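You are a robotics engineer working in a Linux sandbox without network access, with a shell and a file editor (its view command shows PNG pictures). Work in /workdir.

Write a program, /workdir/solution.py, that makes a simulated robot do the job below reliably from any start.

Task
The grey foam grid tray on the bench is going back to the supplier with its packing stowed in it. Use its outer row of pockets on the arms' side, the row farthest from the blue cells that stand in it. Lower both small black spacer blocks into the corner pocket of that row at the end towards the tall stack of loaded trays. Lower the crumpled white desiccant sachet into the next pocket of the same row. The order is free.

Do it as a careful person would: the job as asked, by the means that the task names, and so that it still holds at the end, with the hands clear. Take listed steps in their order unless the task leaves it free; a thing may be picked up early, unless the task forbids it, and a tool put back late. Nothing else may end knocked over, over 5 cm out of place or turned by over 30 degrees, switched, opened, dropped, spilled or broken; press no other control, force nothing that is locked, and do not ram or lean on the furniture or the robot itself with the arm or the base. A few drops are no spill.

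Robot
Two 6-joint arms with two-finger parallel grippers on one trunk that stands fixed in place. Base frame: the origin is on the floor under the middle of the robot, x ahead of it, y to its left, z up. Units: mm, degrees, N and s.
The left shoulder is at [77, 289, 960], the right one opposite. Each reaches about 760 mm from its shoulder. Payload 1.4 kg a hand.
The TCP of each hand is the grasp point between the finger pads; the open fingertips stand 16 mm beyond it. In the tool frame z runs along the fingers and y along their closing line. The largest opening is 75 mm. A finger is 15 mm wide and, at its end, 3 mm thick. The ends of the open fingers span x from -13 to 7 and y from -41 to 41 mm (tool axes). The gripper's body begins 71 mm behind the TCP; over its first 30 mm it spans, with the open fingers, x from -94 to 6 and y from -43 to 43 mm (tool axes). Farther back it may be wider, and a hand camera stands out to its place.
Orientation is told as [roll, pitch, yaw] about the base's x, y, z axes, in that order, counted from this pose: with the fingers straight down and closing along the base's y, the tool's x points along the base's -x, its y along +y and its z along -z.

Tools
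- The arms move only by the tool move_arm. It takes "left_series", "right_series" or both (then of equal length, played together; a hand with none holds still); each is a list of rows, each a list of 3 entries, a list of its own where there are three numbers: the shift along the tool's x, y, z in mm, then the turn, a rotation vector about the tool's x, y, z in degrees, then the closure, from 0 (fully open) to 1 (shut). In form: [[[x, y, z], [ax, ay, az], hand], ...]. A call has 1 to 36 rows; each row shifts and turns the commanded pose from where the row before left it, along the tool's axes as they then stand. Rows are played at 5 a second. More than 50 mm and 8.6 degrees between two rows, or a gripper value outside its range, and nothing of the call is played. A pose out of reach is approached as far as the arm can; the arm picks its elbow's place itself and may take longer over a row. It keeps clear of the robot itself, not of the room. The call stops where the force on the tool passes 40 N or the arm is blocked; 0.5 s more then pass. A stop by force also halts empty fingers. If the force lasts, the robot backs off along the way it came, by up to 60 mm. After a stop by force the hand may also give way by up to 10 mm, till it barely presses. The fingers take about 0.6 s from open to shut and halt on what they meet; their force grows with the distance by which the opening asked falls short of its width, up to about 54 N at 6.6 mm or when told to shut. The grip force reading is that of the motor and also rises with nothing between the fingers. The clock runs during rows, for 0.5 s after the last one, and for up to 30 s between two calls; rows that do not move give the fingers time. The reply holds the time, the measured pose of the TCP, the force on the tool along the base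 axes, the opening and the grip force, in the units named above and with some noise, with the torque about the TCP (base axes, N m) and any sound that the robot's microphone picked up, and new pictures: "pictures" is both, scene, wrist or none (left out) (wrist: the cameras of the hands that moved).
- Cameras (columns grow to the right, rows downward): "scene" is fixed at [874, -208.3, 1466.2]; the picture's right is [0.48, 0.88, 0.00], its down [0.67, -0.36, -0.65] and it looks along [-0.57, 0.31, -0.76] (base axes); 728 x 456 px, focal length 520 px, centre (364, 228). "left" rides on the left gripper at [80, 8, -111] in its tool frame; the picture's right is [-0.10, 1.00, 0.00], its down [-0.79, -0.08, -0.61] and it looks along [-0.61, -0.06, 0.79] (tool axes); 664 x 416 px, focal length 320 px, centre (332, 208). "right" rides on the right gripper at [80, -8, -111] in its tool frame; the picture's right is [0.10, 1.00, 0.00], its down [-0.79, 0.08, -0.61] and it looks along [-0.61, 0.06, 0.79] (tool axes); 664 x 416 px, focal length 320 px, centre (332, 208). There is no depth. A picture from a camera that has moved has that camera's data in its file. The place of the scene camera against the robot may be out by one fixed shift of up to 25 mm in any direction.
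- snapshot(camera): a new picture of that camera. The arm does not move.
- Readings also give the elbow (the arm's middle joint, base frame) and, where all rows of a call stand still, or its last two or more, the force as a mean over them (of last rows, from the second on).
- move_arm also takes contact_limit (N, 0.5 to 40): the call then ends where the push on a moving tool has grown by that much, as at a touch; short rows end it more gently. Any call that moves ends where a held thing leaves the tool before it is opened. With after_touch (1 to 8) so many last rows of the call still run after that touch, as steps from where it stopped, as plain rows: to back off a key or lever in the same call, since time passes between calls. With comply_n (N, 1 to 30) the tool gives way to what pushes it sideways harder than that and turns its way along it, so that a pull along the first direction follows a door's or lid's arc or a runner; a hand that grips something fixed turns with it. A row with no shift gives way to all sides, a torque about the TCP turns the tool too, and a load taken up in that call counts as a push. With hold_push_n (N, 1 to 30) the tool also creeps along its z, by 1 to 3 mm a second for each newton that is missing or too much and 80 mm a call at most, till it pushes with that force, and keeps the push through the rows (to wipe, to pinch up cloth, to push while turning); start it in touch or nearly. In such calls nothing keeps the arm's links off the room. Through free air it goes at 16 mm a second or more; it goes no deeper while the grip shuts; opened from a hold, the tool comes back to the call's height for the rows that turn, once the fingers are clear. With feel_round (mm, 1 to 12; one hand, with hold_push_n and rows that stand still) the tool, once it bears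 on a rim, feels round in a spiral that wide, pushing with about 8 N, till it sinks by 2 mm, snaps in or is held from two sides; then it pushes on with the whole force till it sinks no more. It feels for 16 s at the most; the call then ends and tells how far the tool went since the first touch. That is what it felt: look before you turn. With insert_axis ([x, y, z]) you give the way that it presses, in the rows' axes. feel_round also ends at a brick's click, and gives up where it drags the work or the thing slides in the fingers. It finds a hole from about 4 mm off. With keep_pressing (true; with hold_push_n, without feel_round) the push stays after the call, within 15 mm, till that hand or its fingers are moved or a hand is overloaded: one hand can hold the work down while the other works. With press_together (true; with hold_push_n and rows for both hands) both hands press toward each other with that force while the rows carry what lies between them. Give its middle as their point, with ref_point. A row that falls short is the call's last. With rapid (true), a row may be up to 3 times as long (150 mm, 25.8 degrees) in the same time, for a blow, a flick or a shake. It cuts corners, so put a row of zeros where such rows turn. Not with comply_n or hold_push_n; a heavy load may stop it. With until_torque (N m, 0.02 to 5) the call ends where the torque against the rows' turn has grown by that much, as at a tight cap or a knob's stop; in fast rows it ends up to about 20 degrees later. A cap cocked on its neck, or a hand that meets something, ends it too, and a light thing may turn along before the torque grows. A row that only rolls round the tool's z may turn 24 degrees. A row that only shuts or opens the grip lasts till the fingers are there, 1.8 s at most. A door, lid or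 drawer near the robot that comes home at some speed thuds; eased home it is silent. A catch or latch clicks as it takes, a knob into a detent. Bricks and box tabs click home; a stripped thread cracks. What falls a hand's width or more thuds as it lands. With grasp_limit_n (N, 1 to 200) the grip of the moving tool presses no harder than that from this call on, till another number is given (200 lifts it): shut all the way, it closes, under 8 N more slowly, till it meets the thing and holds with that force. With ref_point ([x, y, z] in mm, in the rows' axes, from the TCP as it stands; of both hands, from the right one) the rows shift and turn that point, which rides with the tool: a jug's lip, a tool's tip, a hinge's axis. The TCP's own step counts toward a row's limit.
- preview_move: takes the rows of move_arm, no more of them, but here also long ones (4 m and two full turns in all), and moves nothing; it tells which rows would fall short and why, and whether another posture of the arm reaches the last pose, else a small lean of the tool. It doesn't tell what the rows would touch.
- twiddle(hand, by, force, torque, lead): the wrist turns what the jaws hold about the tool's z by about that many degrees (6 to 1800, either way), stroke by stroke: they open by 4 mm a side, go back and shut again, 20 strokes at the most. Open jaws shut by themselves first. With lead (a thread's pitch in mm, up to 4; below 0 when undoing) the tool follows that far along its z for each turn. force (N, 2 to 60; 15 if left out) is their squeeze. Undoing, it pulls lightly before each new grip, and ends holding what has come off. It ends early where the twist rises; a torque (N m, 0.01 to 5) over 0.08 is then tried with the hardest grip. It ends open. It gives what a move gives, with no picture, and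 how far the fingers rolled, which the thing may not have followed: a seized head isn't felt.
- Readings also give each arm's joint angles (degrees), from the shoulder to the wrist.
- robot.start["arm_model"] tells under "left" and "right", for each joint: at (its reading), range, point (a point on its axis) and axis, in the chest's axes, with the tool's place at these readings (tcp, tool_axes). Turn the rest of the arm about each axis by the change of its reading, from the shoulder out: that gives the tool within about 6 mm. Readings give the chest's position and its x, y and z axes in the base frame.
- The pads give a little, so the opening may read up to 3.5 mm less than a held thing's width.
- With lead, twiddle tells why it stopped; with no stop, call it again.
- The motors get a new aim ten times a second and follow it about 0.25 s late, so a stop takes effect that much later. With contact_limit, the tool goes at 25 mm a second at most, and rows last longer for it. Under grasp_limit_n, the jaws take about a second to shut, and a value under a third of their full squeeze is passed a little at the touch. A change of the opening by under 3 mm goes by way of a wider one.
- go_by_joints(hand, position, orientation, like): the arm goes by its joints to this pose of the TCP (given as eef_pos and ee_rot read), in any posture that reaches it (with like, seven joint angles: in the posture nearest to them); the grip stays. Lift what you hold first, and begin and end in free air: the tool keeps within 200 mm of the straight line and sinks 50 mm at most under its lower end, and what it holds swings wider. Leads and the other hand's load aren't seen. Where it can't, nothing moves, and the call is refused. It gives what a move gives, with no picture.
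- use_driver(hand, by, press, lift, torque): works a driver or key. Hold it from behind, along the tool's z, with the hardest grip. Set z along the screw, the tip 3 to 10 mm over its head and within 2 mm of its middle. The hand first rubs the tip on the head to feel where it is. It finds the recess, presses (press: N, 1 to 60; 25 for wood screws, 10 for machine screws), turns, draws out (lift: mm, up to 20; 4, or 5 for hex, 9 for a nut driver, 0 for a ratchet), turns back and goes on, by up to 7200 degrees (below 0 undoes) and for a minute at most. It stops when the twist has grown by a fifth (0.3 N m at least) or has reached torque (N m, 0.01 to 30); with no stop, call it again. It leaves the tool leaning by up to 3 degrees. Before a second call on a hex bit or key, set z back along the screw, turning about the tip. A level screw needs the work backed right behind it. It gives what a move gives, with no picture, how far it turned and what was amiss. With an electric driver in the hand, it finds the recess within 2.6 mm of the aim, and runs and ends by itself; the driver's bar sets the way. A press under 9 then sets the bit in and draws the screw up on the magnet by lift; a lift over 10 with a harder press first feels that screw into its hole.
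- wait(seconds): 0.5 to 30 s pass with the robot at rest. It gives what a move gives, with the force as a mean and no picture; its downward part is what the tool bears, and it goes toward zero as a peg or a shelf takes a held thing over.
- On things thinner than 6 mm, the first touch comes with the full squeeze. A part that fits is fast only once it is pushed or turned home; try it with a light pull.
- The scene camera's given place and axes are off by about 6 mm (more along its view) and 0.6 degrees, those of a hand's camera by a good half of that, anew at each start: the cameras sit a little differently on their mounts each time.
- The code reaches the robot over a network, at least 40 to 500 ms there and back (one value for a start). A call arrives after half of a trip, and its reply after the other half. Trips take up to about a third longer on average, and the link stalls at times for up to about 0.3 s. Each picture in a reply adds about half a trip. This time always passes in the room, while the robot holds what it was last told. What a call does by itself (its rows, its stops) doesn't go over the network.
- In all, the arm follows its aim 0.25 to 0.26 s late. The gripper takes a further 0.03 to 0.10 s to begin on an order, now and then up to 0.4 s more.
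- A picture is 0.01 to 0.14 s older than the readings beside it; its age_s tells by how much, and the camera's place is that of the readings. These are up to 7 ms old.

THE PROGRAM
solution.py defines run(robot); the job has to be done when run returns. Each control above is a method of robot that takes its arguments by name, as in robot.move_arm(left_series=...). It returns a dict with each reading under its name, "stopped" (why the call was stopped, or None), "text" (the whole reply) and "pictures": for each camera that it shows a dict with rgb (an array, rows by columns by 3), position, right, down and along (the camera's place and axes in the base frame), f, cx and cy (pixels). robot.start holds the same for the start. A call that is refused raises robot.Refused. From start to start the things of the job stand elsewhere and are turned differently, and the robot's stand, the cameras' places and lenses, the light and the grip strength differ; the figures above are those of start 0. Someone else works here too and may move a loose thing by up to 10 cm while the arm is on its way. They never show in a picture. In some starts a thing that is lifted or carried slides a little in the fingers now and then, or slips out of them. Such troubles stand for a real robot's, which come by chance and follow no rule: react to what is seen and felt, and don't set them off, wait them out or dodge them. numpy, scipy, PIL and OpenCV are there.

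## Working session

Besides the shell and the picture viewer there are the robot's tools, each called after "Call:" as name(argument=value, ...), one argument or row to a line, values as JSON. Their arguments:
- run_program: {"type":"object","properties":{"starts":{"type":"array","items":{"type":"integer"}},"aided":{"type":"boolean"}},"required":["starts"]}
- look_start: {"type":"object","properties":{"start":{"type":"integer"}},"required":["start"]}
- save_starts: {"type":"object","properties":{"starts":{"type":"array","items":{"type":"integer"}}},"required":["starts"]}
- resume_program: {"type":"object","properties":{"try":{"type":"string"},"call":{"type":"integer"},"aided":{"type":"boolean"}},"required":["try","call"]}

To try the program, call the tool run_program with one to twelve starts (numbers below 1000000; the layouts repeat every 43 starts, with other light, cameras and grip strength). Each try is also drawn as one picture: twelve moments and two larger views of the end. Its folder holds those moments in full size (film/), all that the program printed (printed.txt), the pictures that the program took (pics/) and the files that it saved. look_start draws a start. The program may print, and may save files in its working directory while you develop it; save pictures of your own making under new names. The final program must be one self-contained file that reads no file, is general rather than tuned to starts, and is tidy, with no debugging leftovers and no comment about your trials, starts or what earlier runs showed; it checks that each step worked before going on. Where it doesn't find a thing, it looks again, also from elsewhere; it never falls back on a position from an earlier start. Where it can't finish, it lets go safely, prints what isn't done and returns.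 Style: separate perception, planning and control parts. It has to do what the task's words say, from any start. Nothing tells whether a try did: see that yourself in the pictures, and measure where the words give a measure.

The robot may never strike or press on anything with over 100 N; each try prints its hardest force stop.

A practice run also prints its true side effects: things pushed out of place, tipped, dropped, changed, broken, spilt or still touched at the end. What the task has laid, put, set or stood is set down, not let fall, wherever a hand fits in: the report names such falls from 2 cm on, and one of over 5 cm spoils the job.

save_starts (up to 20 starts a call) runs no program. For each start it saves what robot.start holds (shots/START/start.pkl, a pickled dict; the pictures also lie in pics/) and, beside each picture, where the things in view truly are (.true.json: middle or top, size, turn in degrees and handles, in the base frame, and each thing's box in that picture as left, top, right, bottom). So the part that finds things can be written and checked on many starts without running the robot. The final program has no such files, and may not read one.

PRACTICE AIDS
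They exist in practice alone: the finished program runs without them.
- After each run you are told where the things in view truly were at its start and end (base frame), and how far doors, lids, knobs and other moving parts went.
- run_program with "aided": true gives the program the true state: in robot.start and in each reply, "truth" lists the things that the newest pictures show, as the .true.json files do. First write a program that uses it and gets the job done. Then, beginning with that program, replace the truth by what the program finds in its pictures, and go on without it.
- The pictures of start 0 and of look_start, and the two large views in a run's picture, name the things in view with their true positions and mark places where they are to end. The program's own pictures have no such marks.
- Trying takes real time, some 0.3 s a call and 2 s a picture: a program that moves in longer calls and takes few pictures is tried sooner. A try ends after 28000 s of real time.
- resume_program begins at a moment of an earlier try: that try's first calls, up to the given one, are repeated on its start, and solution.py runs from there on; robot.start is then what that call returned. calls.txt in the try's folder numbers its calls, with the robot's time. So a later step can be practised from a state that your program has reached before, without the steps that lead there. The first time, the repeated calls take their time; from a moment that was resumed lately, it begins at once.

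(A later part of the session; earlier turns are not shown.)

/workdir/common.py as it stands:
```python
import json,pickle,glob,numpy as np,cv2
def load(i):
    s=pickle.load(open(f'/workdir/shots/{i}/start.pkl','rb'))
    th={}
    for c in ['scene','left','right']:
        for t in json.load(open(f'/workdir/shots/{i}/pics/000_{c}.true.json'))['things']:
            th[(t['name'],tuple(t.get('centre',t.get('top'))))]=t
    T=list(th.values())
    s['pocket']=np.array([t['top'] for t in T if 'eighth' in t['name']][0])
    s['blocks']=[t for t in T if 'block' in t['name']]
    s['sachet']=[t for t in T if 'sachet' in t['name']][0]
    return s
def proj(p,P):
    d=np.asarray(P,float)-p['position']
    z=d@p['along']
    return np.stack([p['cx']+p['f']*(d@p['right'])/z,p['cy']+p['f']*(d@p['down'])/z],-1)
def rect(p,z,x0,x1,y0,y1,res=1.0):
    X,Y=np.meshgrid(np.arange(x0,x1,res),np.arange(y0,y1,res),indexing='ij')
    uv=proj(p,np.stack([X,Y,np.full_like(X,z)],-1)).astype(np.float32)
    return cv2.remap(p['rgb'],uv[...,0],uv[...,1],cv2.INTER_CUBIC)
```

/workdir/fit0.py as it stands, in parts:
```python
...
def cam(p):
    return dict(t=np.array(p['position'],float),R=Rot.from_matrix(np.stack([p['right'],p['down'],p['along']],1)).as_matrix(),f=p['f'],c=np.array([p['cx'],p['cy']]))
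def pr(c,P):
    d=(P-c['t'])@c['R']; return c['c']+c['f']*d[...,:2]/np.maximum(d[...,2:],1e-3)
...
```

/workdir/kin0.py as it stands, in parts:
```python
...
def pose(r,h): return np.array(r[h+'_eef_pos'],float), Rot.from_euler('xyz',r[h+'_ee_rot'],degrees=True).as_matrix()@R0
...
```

Call:
run_program(
  starts=[0,2,6,20],
  aided=true,
)

```text
start 0: the program ran to its end; ended at 55 s after 27 calls; force stops 0; side effects: none; picture: runs/006_start0/film.png
truly, at the start (base frame, mm): spacer block middle [437.0, -132.0, 713.0], turned -174.0 degrees; front row eighth pocket top [483.0, 35.0, 744.0], turned -90.0 degrees; spacer block middle [543.0, -148.0, 713.0], turned -160.0 degrees; desiccant sachet middle [642.0, -31.0, 827.0], turned -90.0 degrees; front row seventh pocket top [483.0, 160.0, 744.0], turned -90.0 degrees
truly, at the end (base frame, mm): spacer block middle [437.0, -132.0, 713.0], turned -174.0 degrees; front row eighth pocket top [483.0, 35.0, 744.0], turned -90.0 degrees; spacer block middle [543.0, -148.0, 713.0], turned -160.0 degrees; desiccant sachet middle [642.0, -31.0, 827.0], turned -90.0 degrees; front row seventh pocket top [483.0, 160.0, 744.0], turned -90.0 degrees
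left to [ 300.  330. 1030.] err [ 0.   0.6 -0.5] [ 0.8  0.6 -0. ] F [1.2, -0.2, -1.3] op 75.0 0.0 
right to [ 330. -130. 1000.] err [-1.4 -0.4  1.8] [ 0.9 -0.8  0. ] F [-5.1, -2.2, -3.7] op 75.0 0.1 
left to [ 360.   90. 1040.] err [-2.8  3.6  0.3] [0.6 0.2 0.5] F [-4.9, 0.8, -2.9] op 75.0 0.2 
right to [ 340. -130. 1020.] err [ 7.1  3.5 -0.9] [ 1.9 -2.8 -0.1] F [-4.5, -1.9, -3.6] op 75.0 0.1 
right to [ 340. -130. 1020.] err [ 7.1  3.6 -0.7] [ 2.  -2.8 -0.1] F [-2.1, -1.1, -2.0] op 0.0 36.9 
right to [ 340. -130. 1020.] err [ 7.7  5.3 -4.7] [ 1.7 -1.7 -0.3] F [2.8, 1.2, 0.4] op 75.0 0.0 
right to [ 340. -130. 1020.] err [ 1.3  1.  -1.9] [0.6 0.  0.2] F [4.6, 1.2, 0.7] op 75.0 0.0 
right to [ 340. -130. 1020.] err [ 1.1  0.3 -1.9] [ 0.7 -0.1  0.2] F [0.6, 0.4, 0.0] op 0.0 36.1 
left to [ 300.  330. 1030.] err [-0.7 -2.2  1.2] [-0.  -0.3 -0.7] F [-6.0, -0.8, -4.4] op 75.0 0.2 
right to [ 330. -130. 1000.] err [-2.1 -2.3  1.5] [ 0.6 -0.2 -0.7] F [-2.3, -1.2, -0.8] op 75.0 0.0 
right to [380. -65. 980.] err [11.8 10.2  4.1] [ 3.6 -3.5 -0.9] F [-3.3, -2.8, -3.1] op 75.0 0.2 
right to [ 420. -115.  900.] err [1.2 1.5 2.9] [ 0.8 -0.5 -0. ] F [1.9, 2.4, 2.1] op 75.0 0.0 
right to [ 380. -115. 1000.] err [ 1.5  2.  -2.1] [1.  0.  0.3] F [7.1, 3.8, 2.7] op 75.0 0.1 
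right to [483.  35. 900.] err [-1.2  0.1  7.1] [ 0.8 -0.1 -0. ] F [-7.4, -8.9, -2.4] op 75.0 0.1 
right to [483.  35. 860.] err [ 2.4  2.2 14.4] [ 1.3 -0.6 -0.2] F [2.5, 2.5, 2.8] op 75.0 0.1 
right to [433.  35. 850.] err [ 1.9 -0.3  9. ] [ 0.7 -1.  -0.3] F [-7.7, -8.0, -0.6] op 75.0 0.1 
right to [433.  -5. 930.] err [-3.1  1.5 -0.7] [ 0.6  0.6 -0.1] F [3.2, 2.8, 1.9] op 75.0 0.0 
right to [533. -31. 930.] err [ 0.6  5.  13. ] [ 1.5 -0.7  0.1] F [3.4, 3.5, 1.9] op 75.0 0.0 
right to [593. -31. 915.] err [-2.8  3.5  6.8] [ 1.  -0.   0.1] F [-1.9, -1.2, 1.6] op 75.0 0.0 
right to [ 433. -135.  900.] err [ 0.5  3.9 -1.4] [ 0.6 -0.4 -0.1] F [-2.5, -0.1, -1.8] op 75.0 0.1 
right to [ 433. -155.  850.] err [3.4 5.5 5.8] [ 1.6 -1.3  0.3] F [-1.3, 0.9, 1.3] op 75.0 0.0 
right to [ 433. -155.  850.] err [-1.3  1.8 -0.6] [ 0.7 -0.3 -0.4] F [-6.1, -2.0, -0.3] op 75.0 0.1

start 2: the program ran to its end; ended at 35 s after 15 calls; force stops 0; side effects: none; picture: runs/006_start2/film.png
truly, at the start (base frame, mm): spacer block middle [523.0, -108.0, 713.0], turned 85.0 degrees; front row eighth pocket top [516.0, 13.0, 744.0], turned -90.0 degrees; spacer block middle [628.0, -123.0, 713.0], turned -101.0 degrees; desiccant sachet middle [675.0, -53.0, 827.0], turned -90.0 degrees; front row seventh pocket top [516.0, 138.0, 744.0], turned -90.0 degrees
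truly, at the end (base frame, mm): spacer block middle [523.0, -108.0, 713.0], turned 85.0 degrees; front row eighth pocket top [516.0, 13.0, 744.0], turned -90.0 degrees; spacer block middle [628.0, -123.0, 713.0], turned -101.0 degrees; desiccant sachet middle [675.0, -53.0, 827.0], turned -90.0 degrees; front row seventh pocket top [516.0, 138.0, 744.0], turned -90.0 degrees
left to [ 300.  330. 1030.] err [-0.1 -0.5 -1. ] [-0.  -0.1 -0.1] F [-4.2, -1.2, -4.0] op 74.9 0.1 
right to [ 330. -130. 1000.] err [-1.6  0.4 -0.4] [ 0.4 -0.2  0. ] F [-2.4, -1.3, -0.9] op 74.9 0.0 
right to [ 330. -130. 1000.] err [-1.8  0.8 -0.3] [ 0.4 -0.2  0.1] F [-1.8, -1.2, -1.1] op 74.9 0.1 
right to [380. -87. 980.] err [-0.8 -2.1  2. ] [ 0.4 -0.2 -0.5] F [-4.4, -4.3, -2.7] op 74.9 0.0 
right to [ 420. -137.  900.] err [0.9 0.8 5.7] [ 0.5 -0.7 -0.3] F [0.8, 1.0, 2.2] op 74.9 0.1 
right to [ 380. -137. 1000.] err [ 2.   2.1 -2.9] [0.5 0.4 0.4] F [4.7, 2.9, 1.7] op 74.9 0.0 
right to [516.  13. 900.] err [-3.4 -2.6  3.4] [0.2 0.4 0.2] F [-8.6, -7.5, -2.6] op 74.9 0.0 
right to [516.  13. 860.] err [0.9 1.2 8.4] [ 0.8 -0.4  0.2] F [2.9, 2.3, 1.8] op 74.9 0.1 
right to [466.  13. 850.] err [ 0.8 -1.2  4.1] [ 0.5 -0.4  0.2] F [-9.7, -9.8, -1.7] op 74.9 0.0 
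right to [466. -27. 930.] err [-1.4  2.7 -5. ] [-0.   0.8  0.2] F [2.6, 2.2, 0.0] op 74.9 0.0 
right to [566. -53. 930.] err [-0.2  3.1  9.6] [ 0.9 -0.4  0.2] F [3.7, 2.2, 2.7] op 74.9 0.1 
right to [626. -53. 915.] err [-3.7  0.7  2. ] [0.3 0.6 0. ] F [-7.5, -4.8, -0.6] op 74.9 0.2 
right to [ 466. -157.  900.] err [ 2.1  2.2 -4.6] [ 0.3 -0.   0. ] F [3.1, 1.5, 0.5] op 74.9 0.0 
right to [ 466. -177.  850.] err [2.7 4.3 5.4] [ 0.9 -0.9  0.5] F [1.1, 0.3, 2.7] op 74.9 0.0 
right to [ 466. -177.  850.] err [-0.4  1.9  1.1] [ 0.4 -0.3 -0.3] F [-1.3, 0.5, 0.9] op 74.9 0.1

start 6: the program ran to its end; ended at 29 s after 15 calls; force stops 0; side effects: none; picture: runs/006_start6/film.png
truly, at the start (base frame, mm): spacer block middle [435.0, -110.0, 713.0], turned 112.0 degrees; front row eighth pocket top [533.0, 174.0, 744.0], turned -90.0 degrees; spacer block middle [594.0, -54.0, 713.0], turned 28.0 degrees; desiccant sachet middle [692.0, 107.0, 827.0], turned -90.0 degrees; front row seventh pocket top [533.0, 298.0, 744.0], turned -90.0 degrees
truly, at the end (base frame, mm): spacer block middle [435.0, -110.0, 713.0], turned 112.0 degrees; front row eighth pocket top [533.0, 174.0, 744.0], turned -90.0 degrees; spacer block middle [594.0, -54.0, 713.0], turned 28.0 degrees; desiccant sachet middle [692.0, 107.0, 827.0], turned -90.0 degrees; front row seventh pocket top [533.0, 298.0, 744.0], turned -90.0 degrees; packed battery cell middle [554.0, 33.0, 563.0], turned 0.0 degrees
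left to [ 300.  330. 1030.] err [ 2.  -0.2 -3.4] [-0.2  0.5 -0.2] F [0.6, -1.8, -1.5] op 74.9 0.1 
right to [ 330. -130. 1000.] err [ 0.5  0.6 -3.1] [-0.1  0.2 -0.3] F [-4.7, -2.9, -3.0] op 74.9 0.1 
right to [ 330. -130. 1000.] err [ 0.6  0.5 -3.1] [-0.1  0.2 -0.3] F [-3.8, -3.0, -1.4] op 74.9 0.1 
right to [380.  74. 980.] err [ -33.  -140.4   10.2] [ -0.   -0.2 -55.4] F [-5.9, -4.9, -2.7] op 74.9 0.1 
right to [420.  24. 900.] err [ -89.5 -149.8    5.9] [ -0.8   0.1 -55. ] F [5.3, 4.7, 1.5] op 74.9 0.2 
right to [ 380.   24. 1000.] err [ -72.5 -119.3    4.1] [ -0.7   0.2 -54.6] F [1.8, 1.2, 0.5] op 74.9 0.1 
right to [533. 174. 900.] err [ -19.1 -308.    10.6] [ -0.2   0.3 -54.9] F [-9.4, -5.6, -2.1] op 74.9 0.1 
right to [533. 174. 860.] err [ -13.4 -305.3   14.9] [  0.9  -0.5 -54.9] F [-0.3, 0.6, -0.2] op 74.9 0.2 
right to [483. 174. 850.] err [   8.2 -270.7   10.7] [ -0.6  -1.1 -54.7] F [-10.2, -7.0, -1.0] op 74.9 0.1 
right to [483. 134. 930.] err [ -24.7 -249.3    2.5] [ -0.5   0.2 -54.7] F [2.6, 0.1, -0.1] op 74.9 0.0 
right to [583. 108. 930.] err [ -88.5 -317.8    3.4] [ -0.4   0.4 -54.8] F [7.0, 5.9, 1.7] op 74.9 0.0 
right to [643. 108. 915.] err [-113.4 -367.4    9.6] [ -0.   -0.1 -54.6] F [6.1, 2.7, 1.4] op 74.9 0.1 
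right to [483.   4. 900.] err [-128.8 -196.2    7.3] [ -0.6  -0.8 -54.6] F [4.5, 0.9, 0.4] op 74.9 0.0 
right to [483. -16. 850.] err [-147.1 -188.3   11.8] [ -0.4   0.  -51.1] F [2.1, 0.2, 1.7] op 74.9 0.0 
right to [483. -16. 850.] err [-148.1 -187.8    7.2] [ -1.1  -0.5 -55.1] F [5.0, 2.6, -0.7] op 74.9 0.0

start 20: the program ran to its end; ended at 36 s after 15 calls; force stops 0; side effects: none; picture: runs/006_start20/film.png
truly, at the start (base frame, mm): spacer block middle [525.0, -168.0, 713.0], turned 101.0 degrees; front row eighth pocket top [564.0, -37.0, 744.0], turned -90.0 degrees; spacer block middle [690.0, -169.0, 713.0], turned 63.0 degrees; desiccant sachet middle [723.0, -103.0, 827.0], turned -90.0 degrees; front row seventh pocket top [564.0, 88.0, 744.0], turned -90.0 degrees
truly, at the end (base frame, mm): spacer block middle [525.0, -168.0, 713.0], turned 101.0 degrees; front row eighth pocket top [564.0, -37.0, 744.0], turned -90.0 degrees; spacer block middle [690.0, -169.0, 713.0], turned 63.0 degrees; desiccant sachet middle [723.0, -103.0, 827.0], turned -90.0 degrees; front row seventh pocket top [564.0, 88.0, 744.0], turned -90.0 degrees
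left to [ 300.  330. 1030.] err [-1.1 -1.1  2.4] [1.1 0.  0. ] F [-4.5, -0.4, -4.7] op 75.0 0.1 
right to [ 330. -130. 1000.] err [-0.2  0.2  1.3] [ 0.9 -0.3  0.1] F [-5.1, -3.7, -2.8] op 75.0 0.0 
right to [ 330. -130. 1000.] err [-0.2  0.4  1.3] [ 1.  -0.4  0.1] F [-4.0, -3.3, -1.4] op 75.0 0.1 
right to [ 380. -137.  980.] err [-0.2  0.2  2.9] [ 0.7 -0.4 -0.7] F [-2.2, -3.2, 0.0] op 75.0 0.1 
right to [ 420. -187.  900.] err [1.3 3.2 6.7] [ 0.6 -0.9 -0.3] F [-4.2, -1.4, -0.3] op 75.0 0.0 
right to [ 380. -187. 1000.] err [ 2.1  1.9 -2.9] [0.7 0.2 0.4] F [2.7, 1.5, 0.2] op 75.0 0.0 
right to [564. -37. 900.] err [ 0.6 -1.2  6.1] [ 0.9 -0.4  0.2] F [-10.6, -7.3, -2.2] op 75.0 0.1 
right to [564. -37. 860.] err [ 3.3  1.4 10.5] [ 1.  -0.6  0.2] F [0.5, -0.6, 2.1] op 75.0 0.0 
right to [514. -37. 850.] err [ 4.  -0.9  7.2] [ 0.6 -1.  -0.1] F [1.7, 0.6, 0.1] op 75.0 0.1 
right to [514. -77. 930.] err [-0.7  2.4 -3.4] [0.4 0.7 0. ] F [6.8, 4.4, 0.8] op 75.0 0.1 
right to [ 614. -103.  930.] err [ 0.8  2.  10.7] [ 0.9 -0.7  0.1] F [3.9, 2.8, 3.1] op 75.0 0.1 
right to [ 674. -103.  915.] err [-3.2  2.4  7.1] [ 0.9 -0.2  0.4] F [-11.3, -3.8, 0.3] op 75.0 0.1 
right to [ 514. -207.  900.] err [ 3.   1.5 -4.9] [ 0.3 -0.1 -0.1] F [6.7, 1.4, 0.2] op 75.0 0.1 
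right to [ 514. -227.  850.] err [2.2 3.  5.8] [ 0.8 -0.9  0.3] F [-1.7, 0.7, 0.9] op 75.0 0.1 
right to [ 514. -227.  850.] err [-0.5  1.3  3.3] [ 0.5 -0.5 -0.4] F [-5.8, 0.9, 0.0] op 75.0 0.0
```

```bash
cd /workdir; python3 -c "
import pickle
L=pickle.load(open('runs/006_start6/log.pkl','rb'))
print(L[1]['text']); print([k for k in L[1]])
L=pickle.load(open('runs/006_start0/log.pkl','rb'))
print(L[6]['text'][-600:])
"; cat runs/006_start6/calls.txt | cut -c1-200
cat > ov2.py <<'E'
from kin0 import *
from fit0 import cam,pr
log=pickle.load(open('runs/006_start0/log.pkl','rb'))
ims=[]
for r in log:
    if 'left' in r['pictures']:
        p=r['pictures']['left']
        im=(255*(p['rgb'][:,:,::-1]/255.)**.5).astype(np.uint8); ims.append(im)
ims.append(ims[0]*0)
cv2.imwrite('v/z.png',np.vstack([np.hstack(ims[:3]),np.hstack(ims[3:])]))
E
python3 ov2.py
```

```text
time: 7.0
left_eef_pos: [302.0, 330.0, 1026.7]
left_ee_rot: [-0.2, 0.5, -0.1]
left_ft_force: [0.9, -0.8, -0.4]
left_moment: [0.03, 0.0, 0.04]
left_opening: 74.9
left_gripper_force: 0.0
left_joint angles: [-6.0, 4.6, 0.0, 89.2, 86.7, 89.9, -6.1]
left_elbow: [101.0, 304.1, 1223.1]
right_eef_pos: [347.0, -66.4, 990.2]
right_ee_rot: [-0.2, -0.1, 24.6]
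right_ft_force: [-5.9, -4.9, -2.7]
right_moment: [0.02, -0.01, -0.04]
right_opening: 74.9
right_gripper_force: 0.1
right_joint angles: [37.7, 33.4, 0.0, 58.8, 87.7, 90.2, 13.1]
right_elbow: [191.1, -198.9, 1180.0]
right hand out of reach, approached as far as the arm can: row 5 (row 5: joint 4 at its end (1 is at the shoulder); short by 8.0 mm and 3.0 degrees)
right joints allow a turn about the tool's z of: [110.0, -130.0]
chest position: [-0.1, 0.2, 960.0]
chest axes: [[1.0, 0.0, 0.0], [0.0, 1.0, 0.0], [0.0, 0.0, 1.0]]
['stopped', 'text', 'time', 'left_eef_pos', 'left_ee_rot', 'left_ft_force', 'left_moment', 'left_opening', 'left_gripper_force', 'left_joint angles', 'left_elbow', 'right_eef_pos', 'right_ee_rot', 'right_ft_force', 'right_moment', 'right_opening', 'right_gripper_force', 'right_joint angles', 'right_elbow', 'right hand out of reach, approached as far as the arm can', "right joints allow a turn about the tool's z of", 'chest position', 'chest axes', 'truth', 'pictures']
.02, 0.01, -0.06]
left_opening: 75.0
left_gripper_force: 0.0
left_joint angles: [-5.6, 3.4, 0.0, 89.3, 87.0, 89.9, -6.2]
left_elbow: [96.0, 302.9, 1224.0]
right_eef_pos: [391.8, -54.8, 984.1]
right_ee_rot: [-2.8, -4.2, 79.2]
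right_ft_force: [-3.3, -2.8, -3.1]
right_moment: [0.32, -0.35, -0.04]
right_opening: 75.0
right_gripper_force: 0.2
right_joint angles: [40.1, 36.9, 0.0, 54.2, 83.8, 89.5, -39.0]
right_elbow: [196.0, -185.0, 1171.1]
right joints allow a turn about the tool's z of: [0.0, -80.0]
chest position: [0.1, -0.1, 959.9]
chest axes: [[1.0, 0.0, 0.0], [0.0, 1.0, 0.0], [0.0, 0.0, 1.0]]
1 1.6 s move_arm
2 4.5 s move_arm
3 5.4 s move_arm
4 7.0 s move_arm
5 8.6 s move_arm
6 12.0 s move_arm
7 14.6 s move_arm
8 15.7 s move_arm
9 16.9 s move_arm
10 18.5 s move_arm
11 20.1 s move_arm
12 21.4 s move_arm
13 23.6 s move_arm
14 25.7 s move_arm
15 29.3 s move_arm
```

View /workdir/v/z.png

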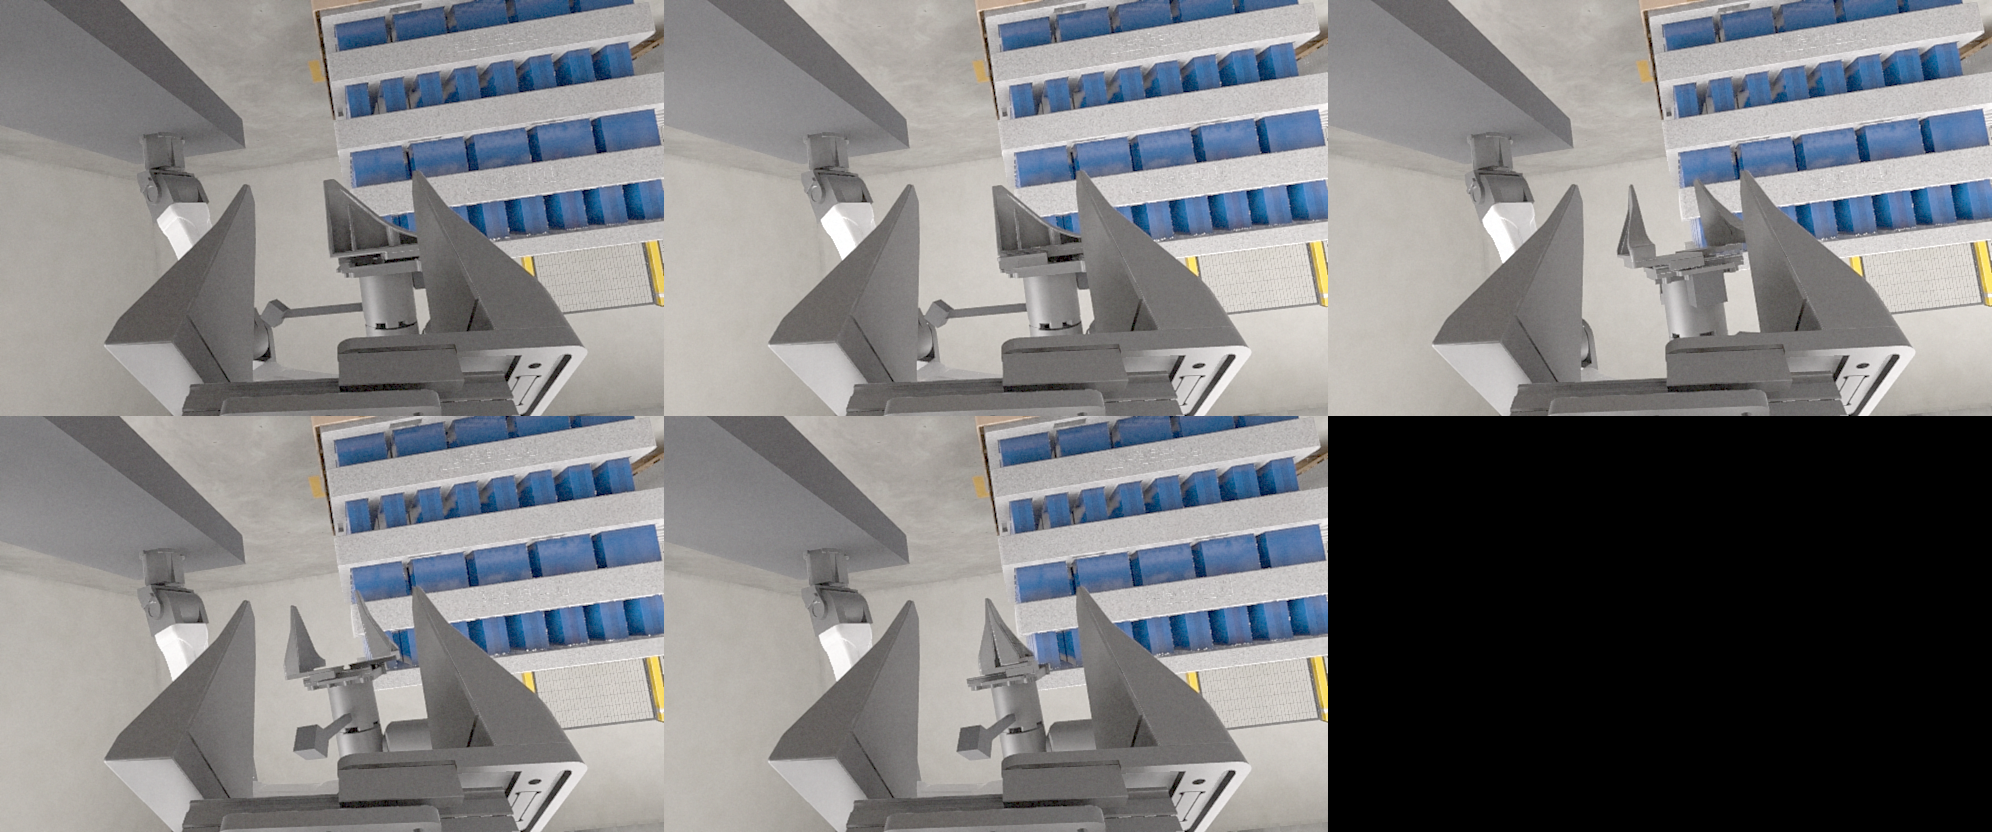

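```bash
cd /workdir; cat > ov2.py <<'E'
from kin0 import *
from fit0 import cam,pr
log=[r for r in pickle.load(open('runs/006_start0/log.pkl','rb')) if 'left' in r['pictures']]
ims=[]
for r,mode,off in ((log[1],'x',15),(log[3],'y',0),(log[4],'y',0)):
    p=r['pictures']['left']; c=cam(p); t,R=pose(r,'right')
    a,z=np.meshgrid(np.arange(-110,110,1/3.),np.arange(-170,40,1/3.))
    Pt=np.stack([a,0*a+off,z],-1) if mode=='x' else np.stack([0*a,a,z],-1)
    uv=pr(c,Pt@R.T+t).astype(np.float32)
    im=cv2.remap((255*(p['rgb'][:,:,::-1]/255.)**.55).astype(np.uint8),uv[...,0],uv[...,1],cv2.INTER_CUBIC)
    for u in range(-100,110,20): cv2.line(im,((u+110)*3,0),((u+110)*3,630),(0,200,255),1); cv2.putText(im,str(u),((u+110)*3,15),0,.4,(0,0,255))
    for v in range(-160,40,20): cv2.line(im,(0,(v+170)*3),(660,(v+170)*3),(0,200,255),1); cv2.putText(im,str(v),(0,(v+170)*3),0,.4,(0,0,255))
    ims.append(im)
cv2.imwrite('v/z.png',np.hstack(ims))
L=[r for r in pickle.load(open('runs/006_start2/log.pkl','rb'))]
ims=[r['pictures']['right']['rgb'][:,:,::-1] for r in L]
print(len(ims))
cv2.imwrite('v/z2.png',np.vstack([np.hstack(ims[i:i+3]) for i in range(0,12,3)]))
E
python3 ov2.py
```

```text
12
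```

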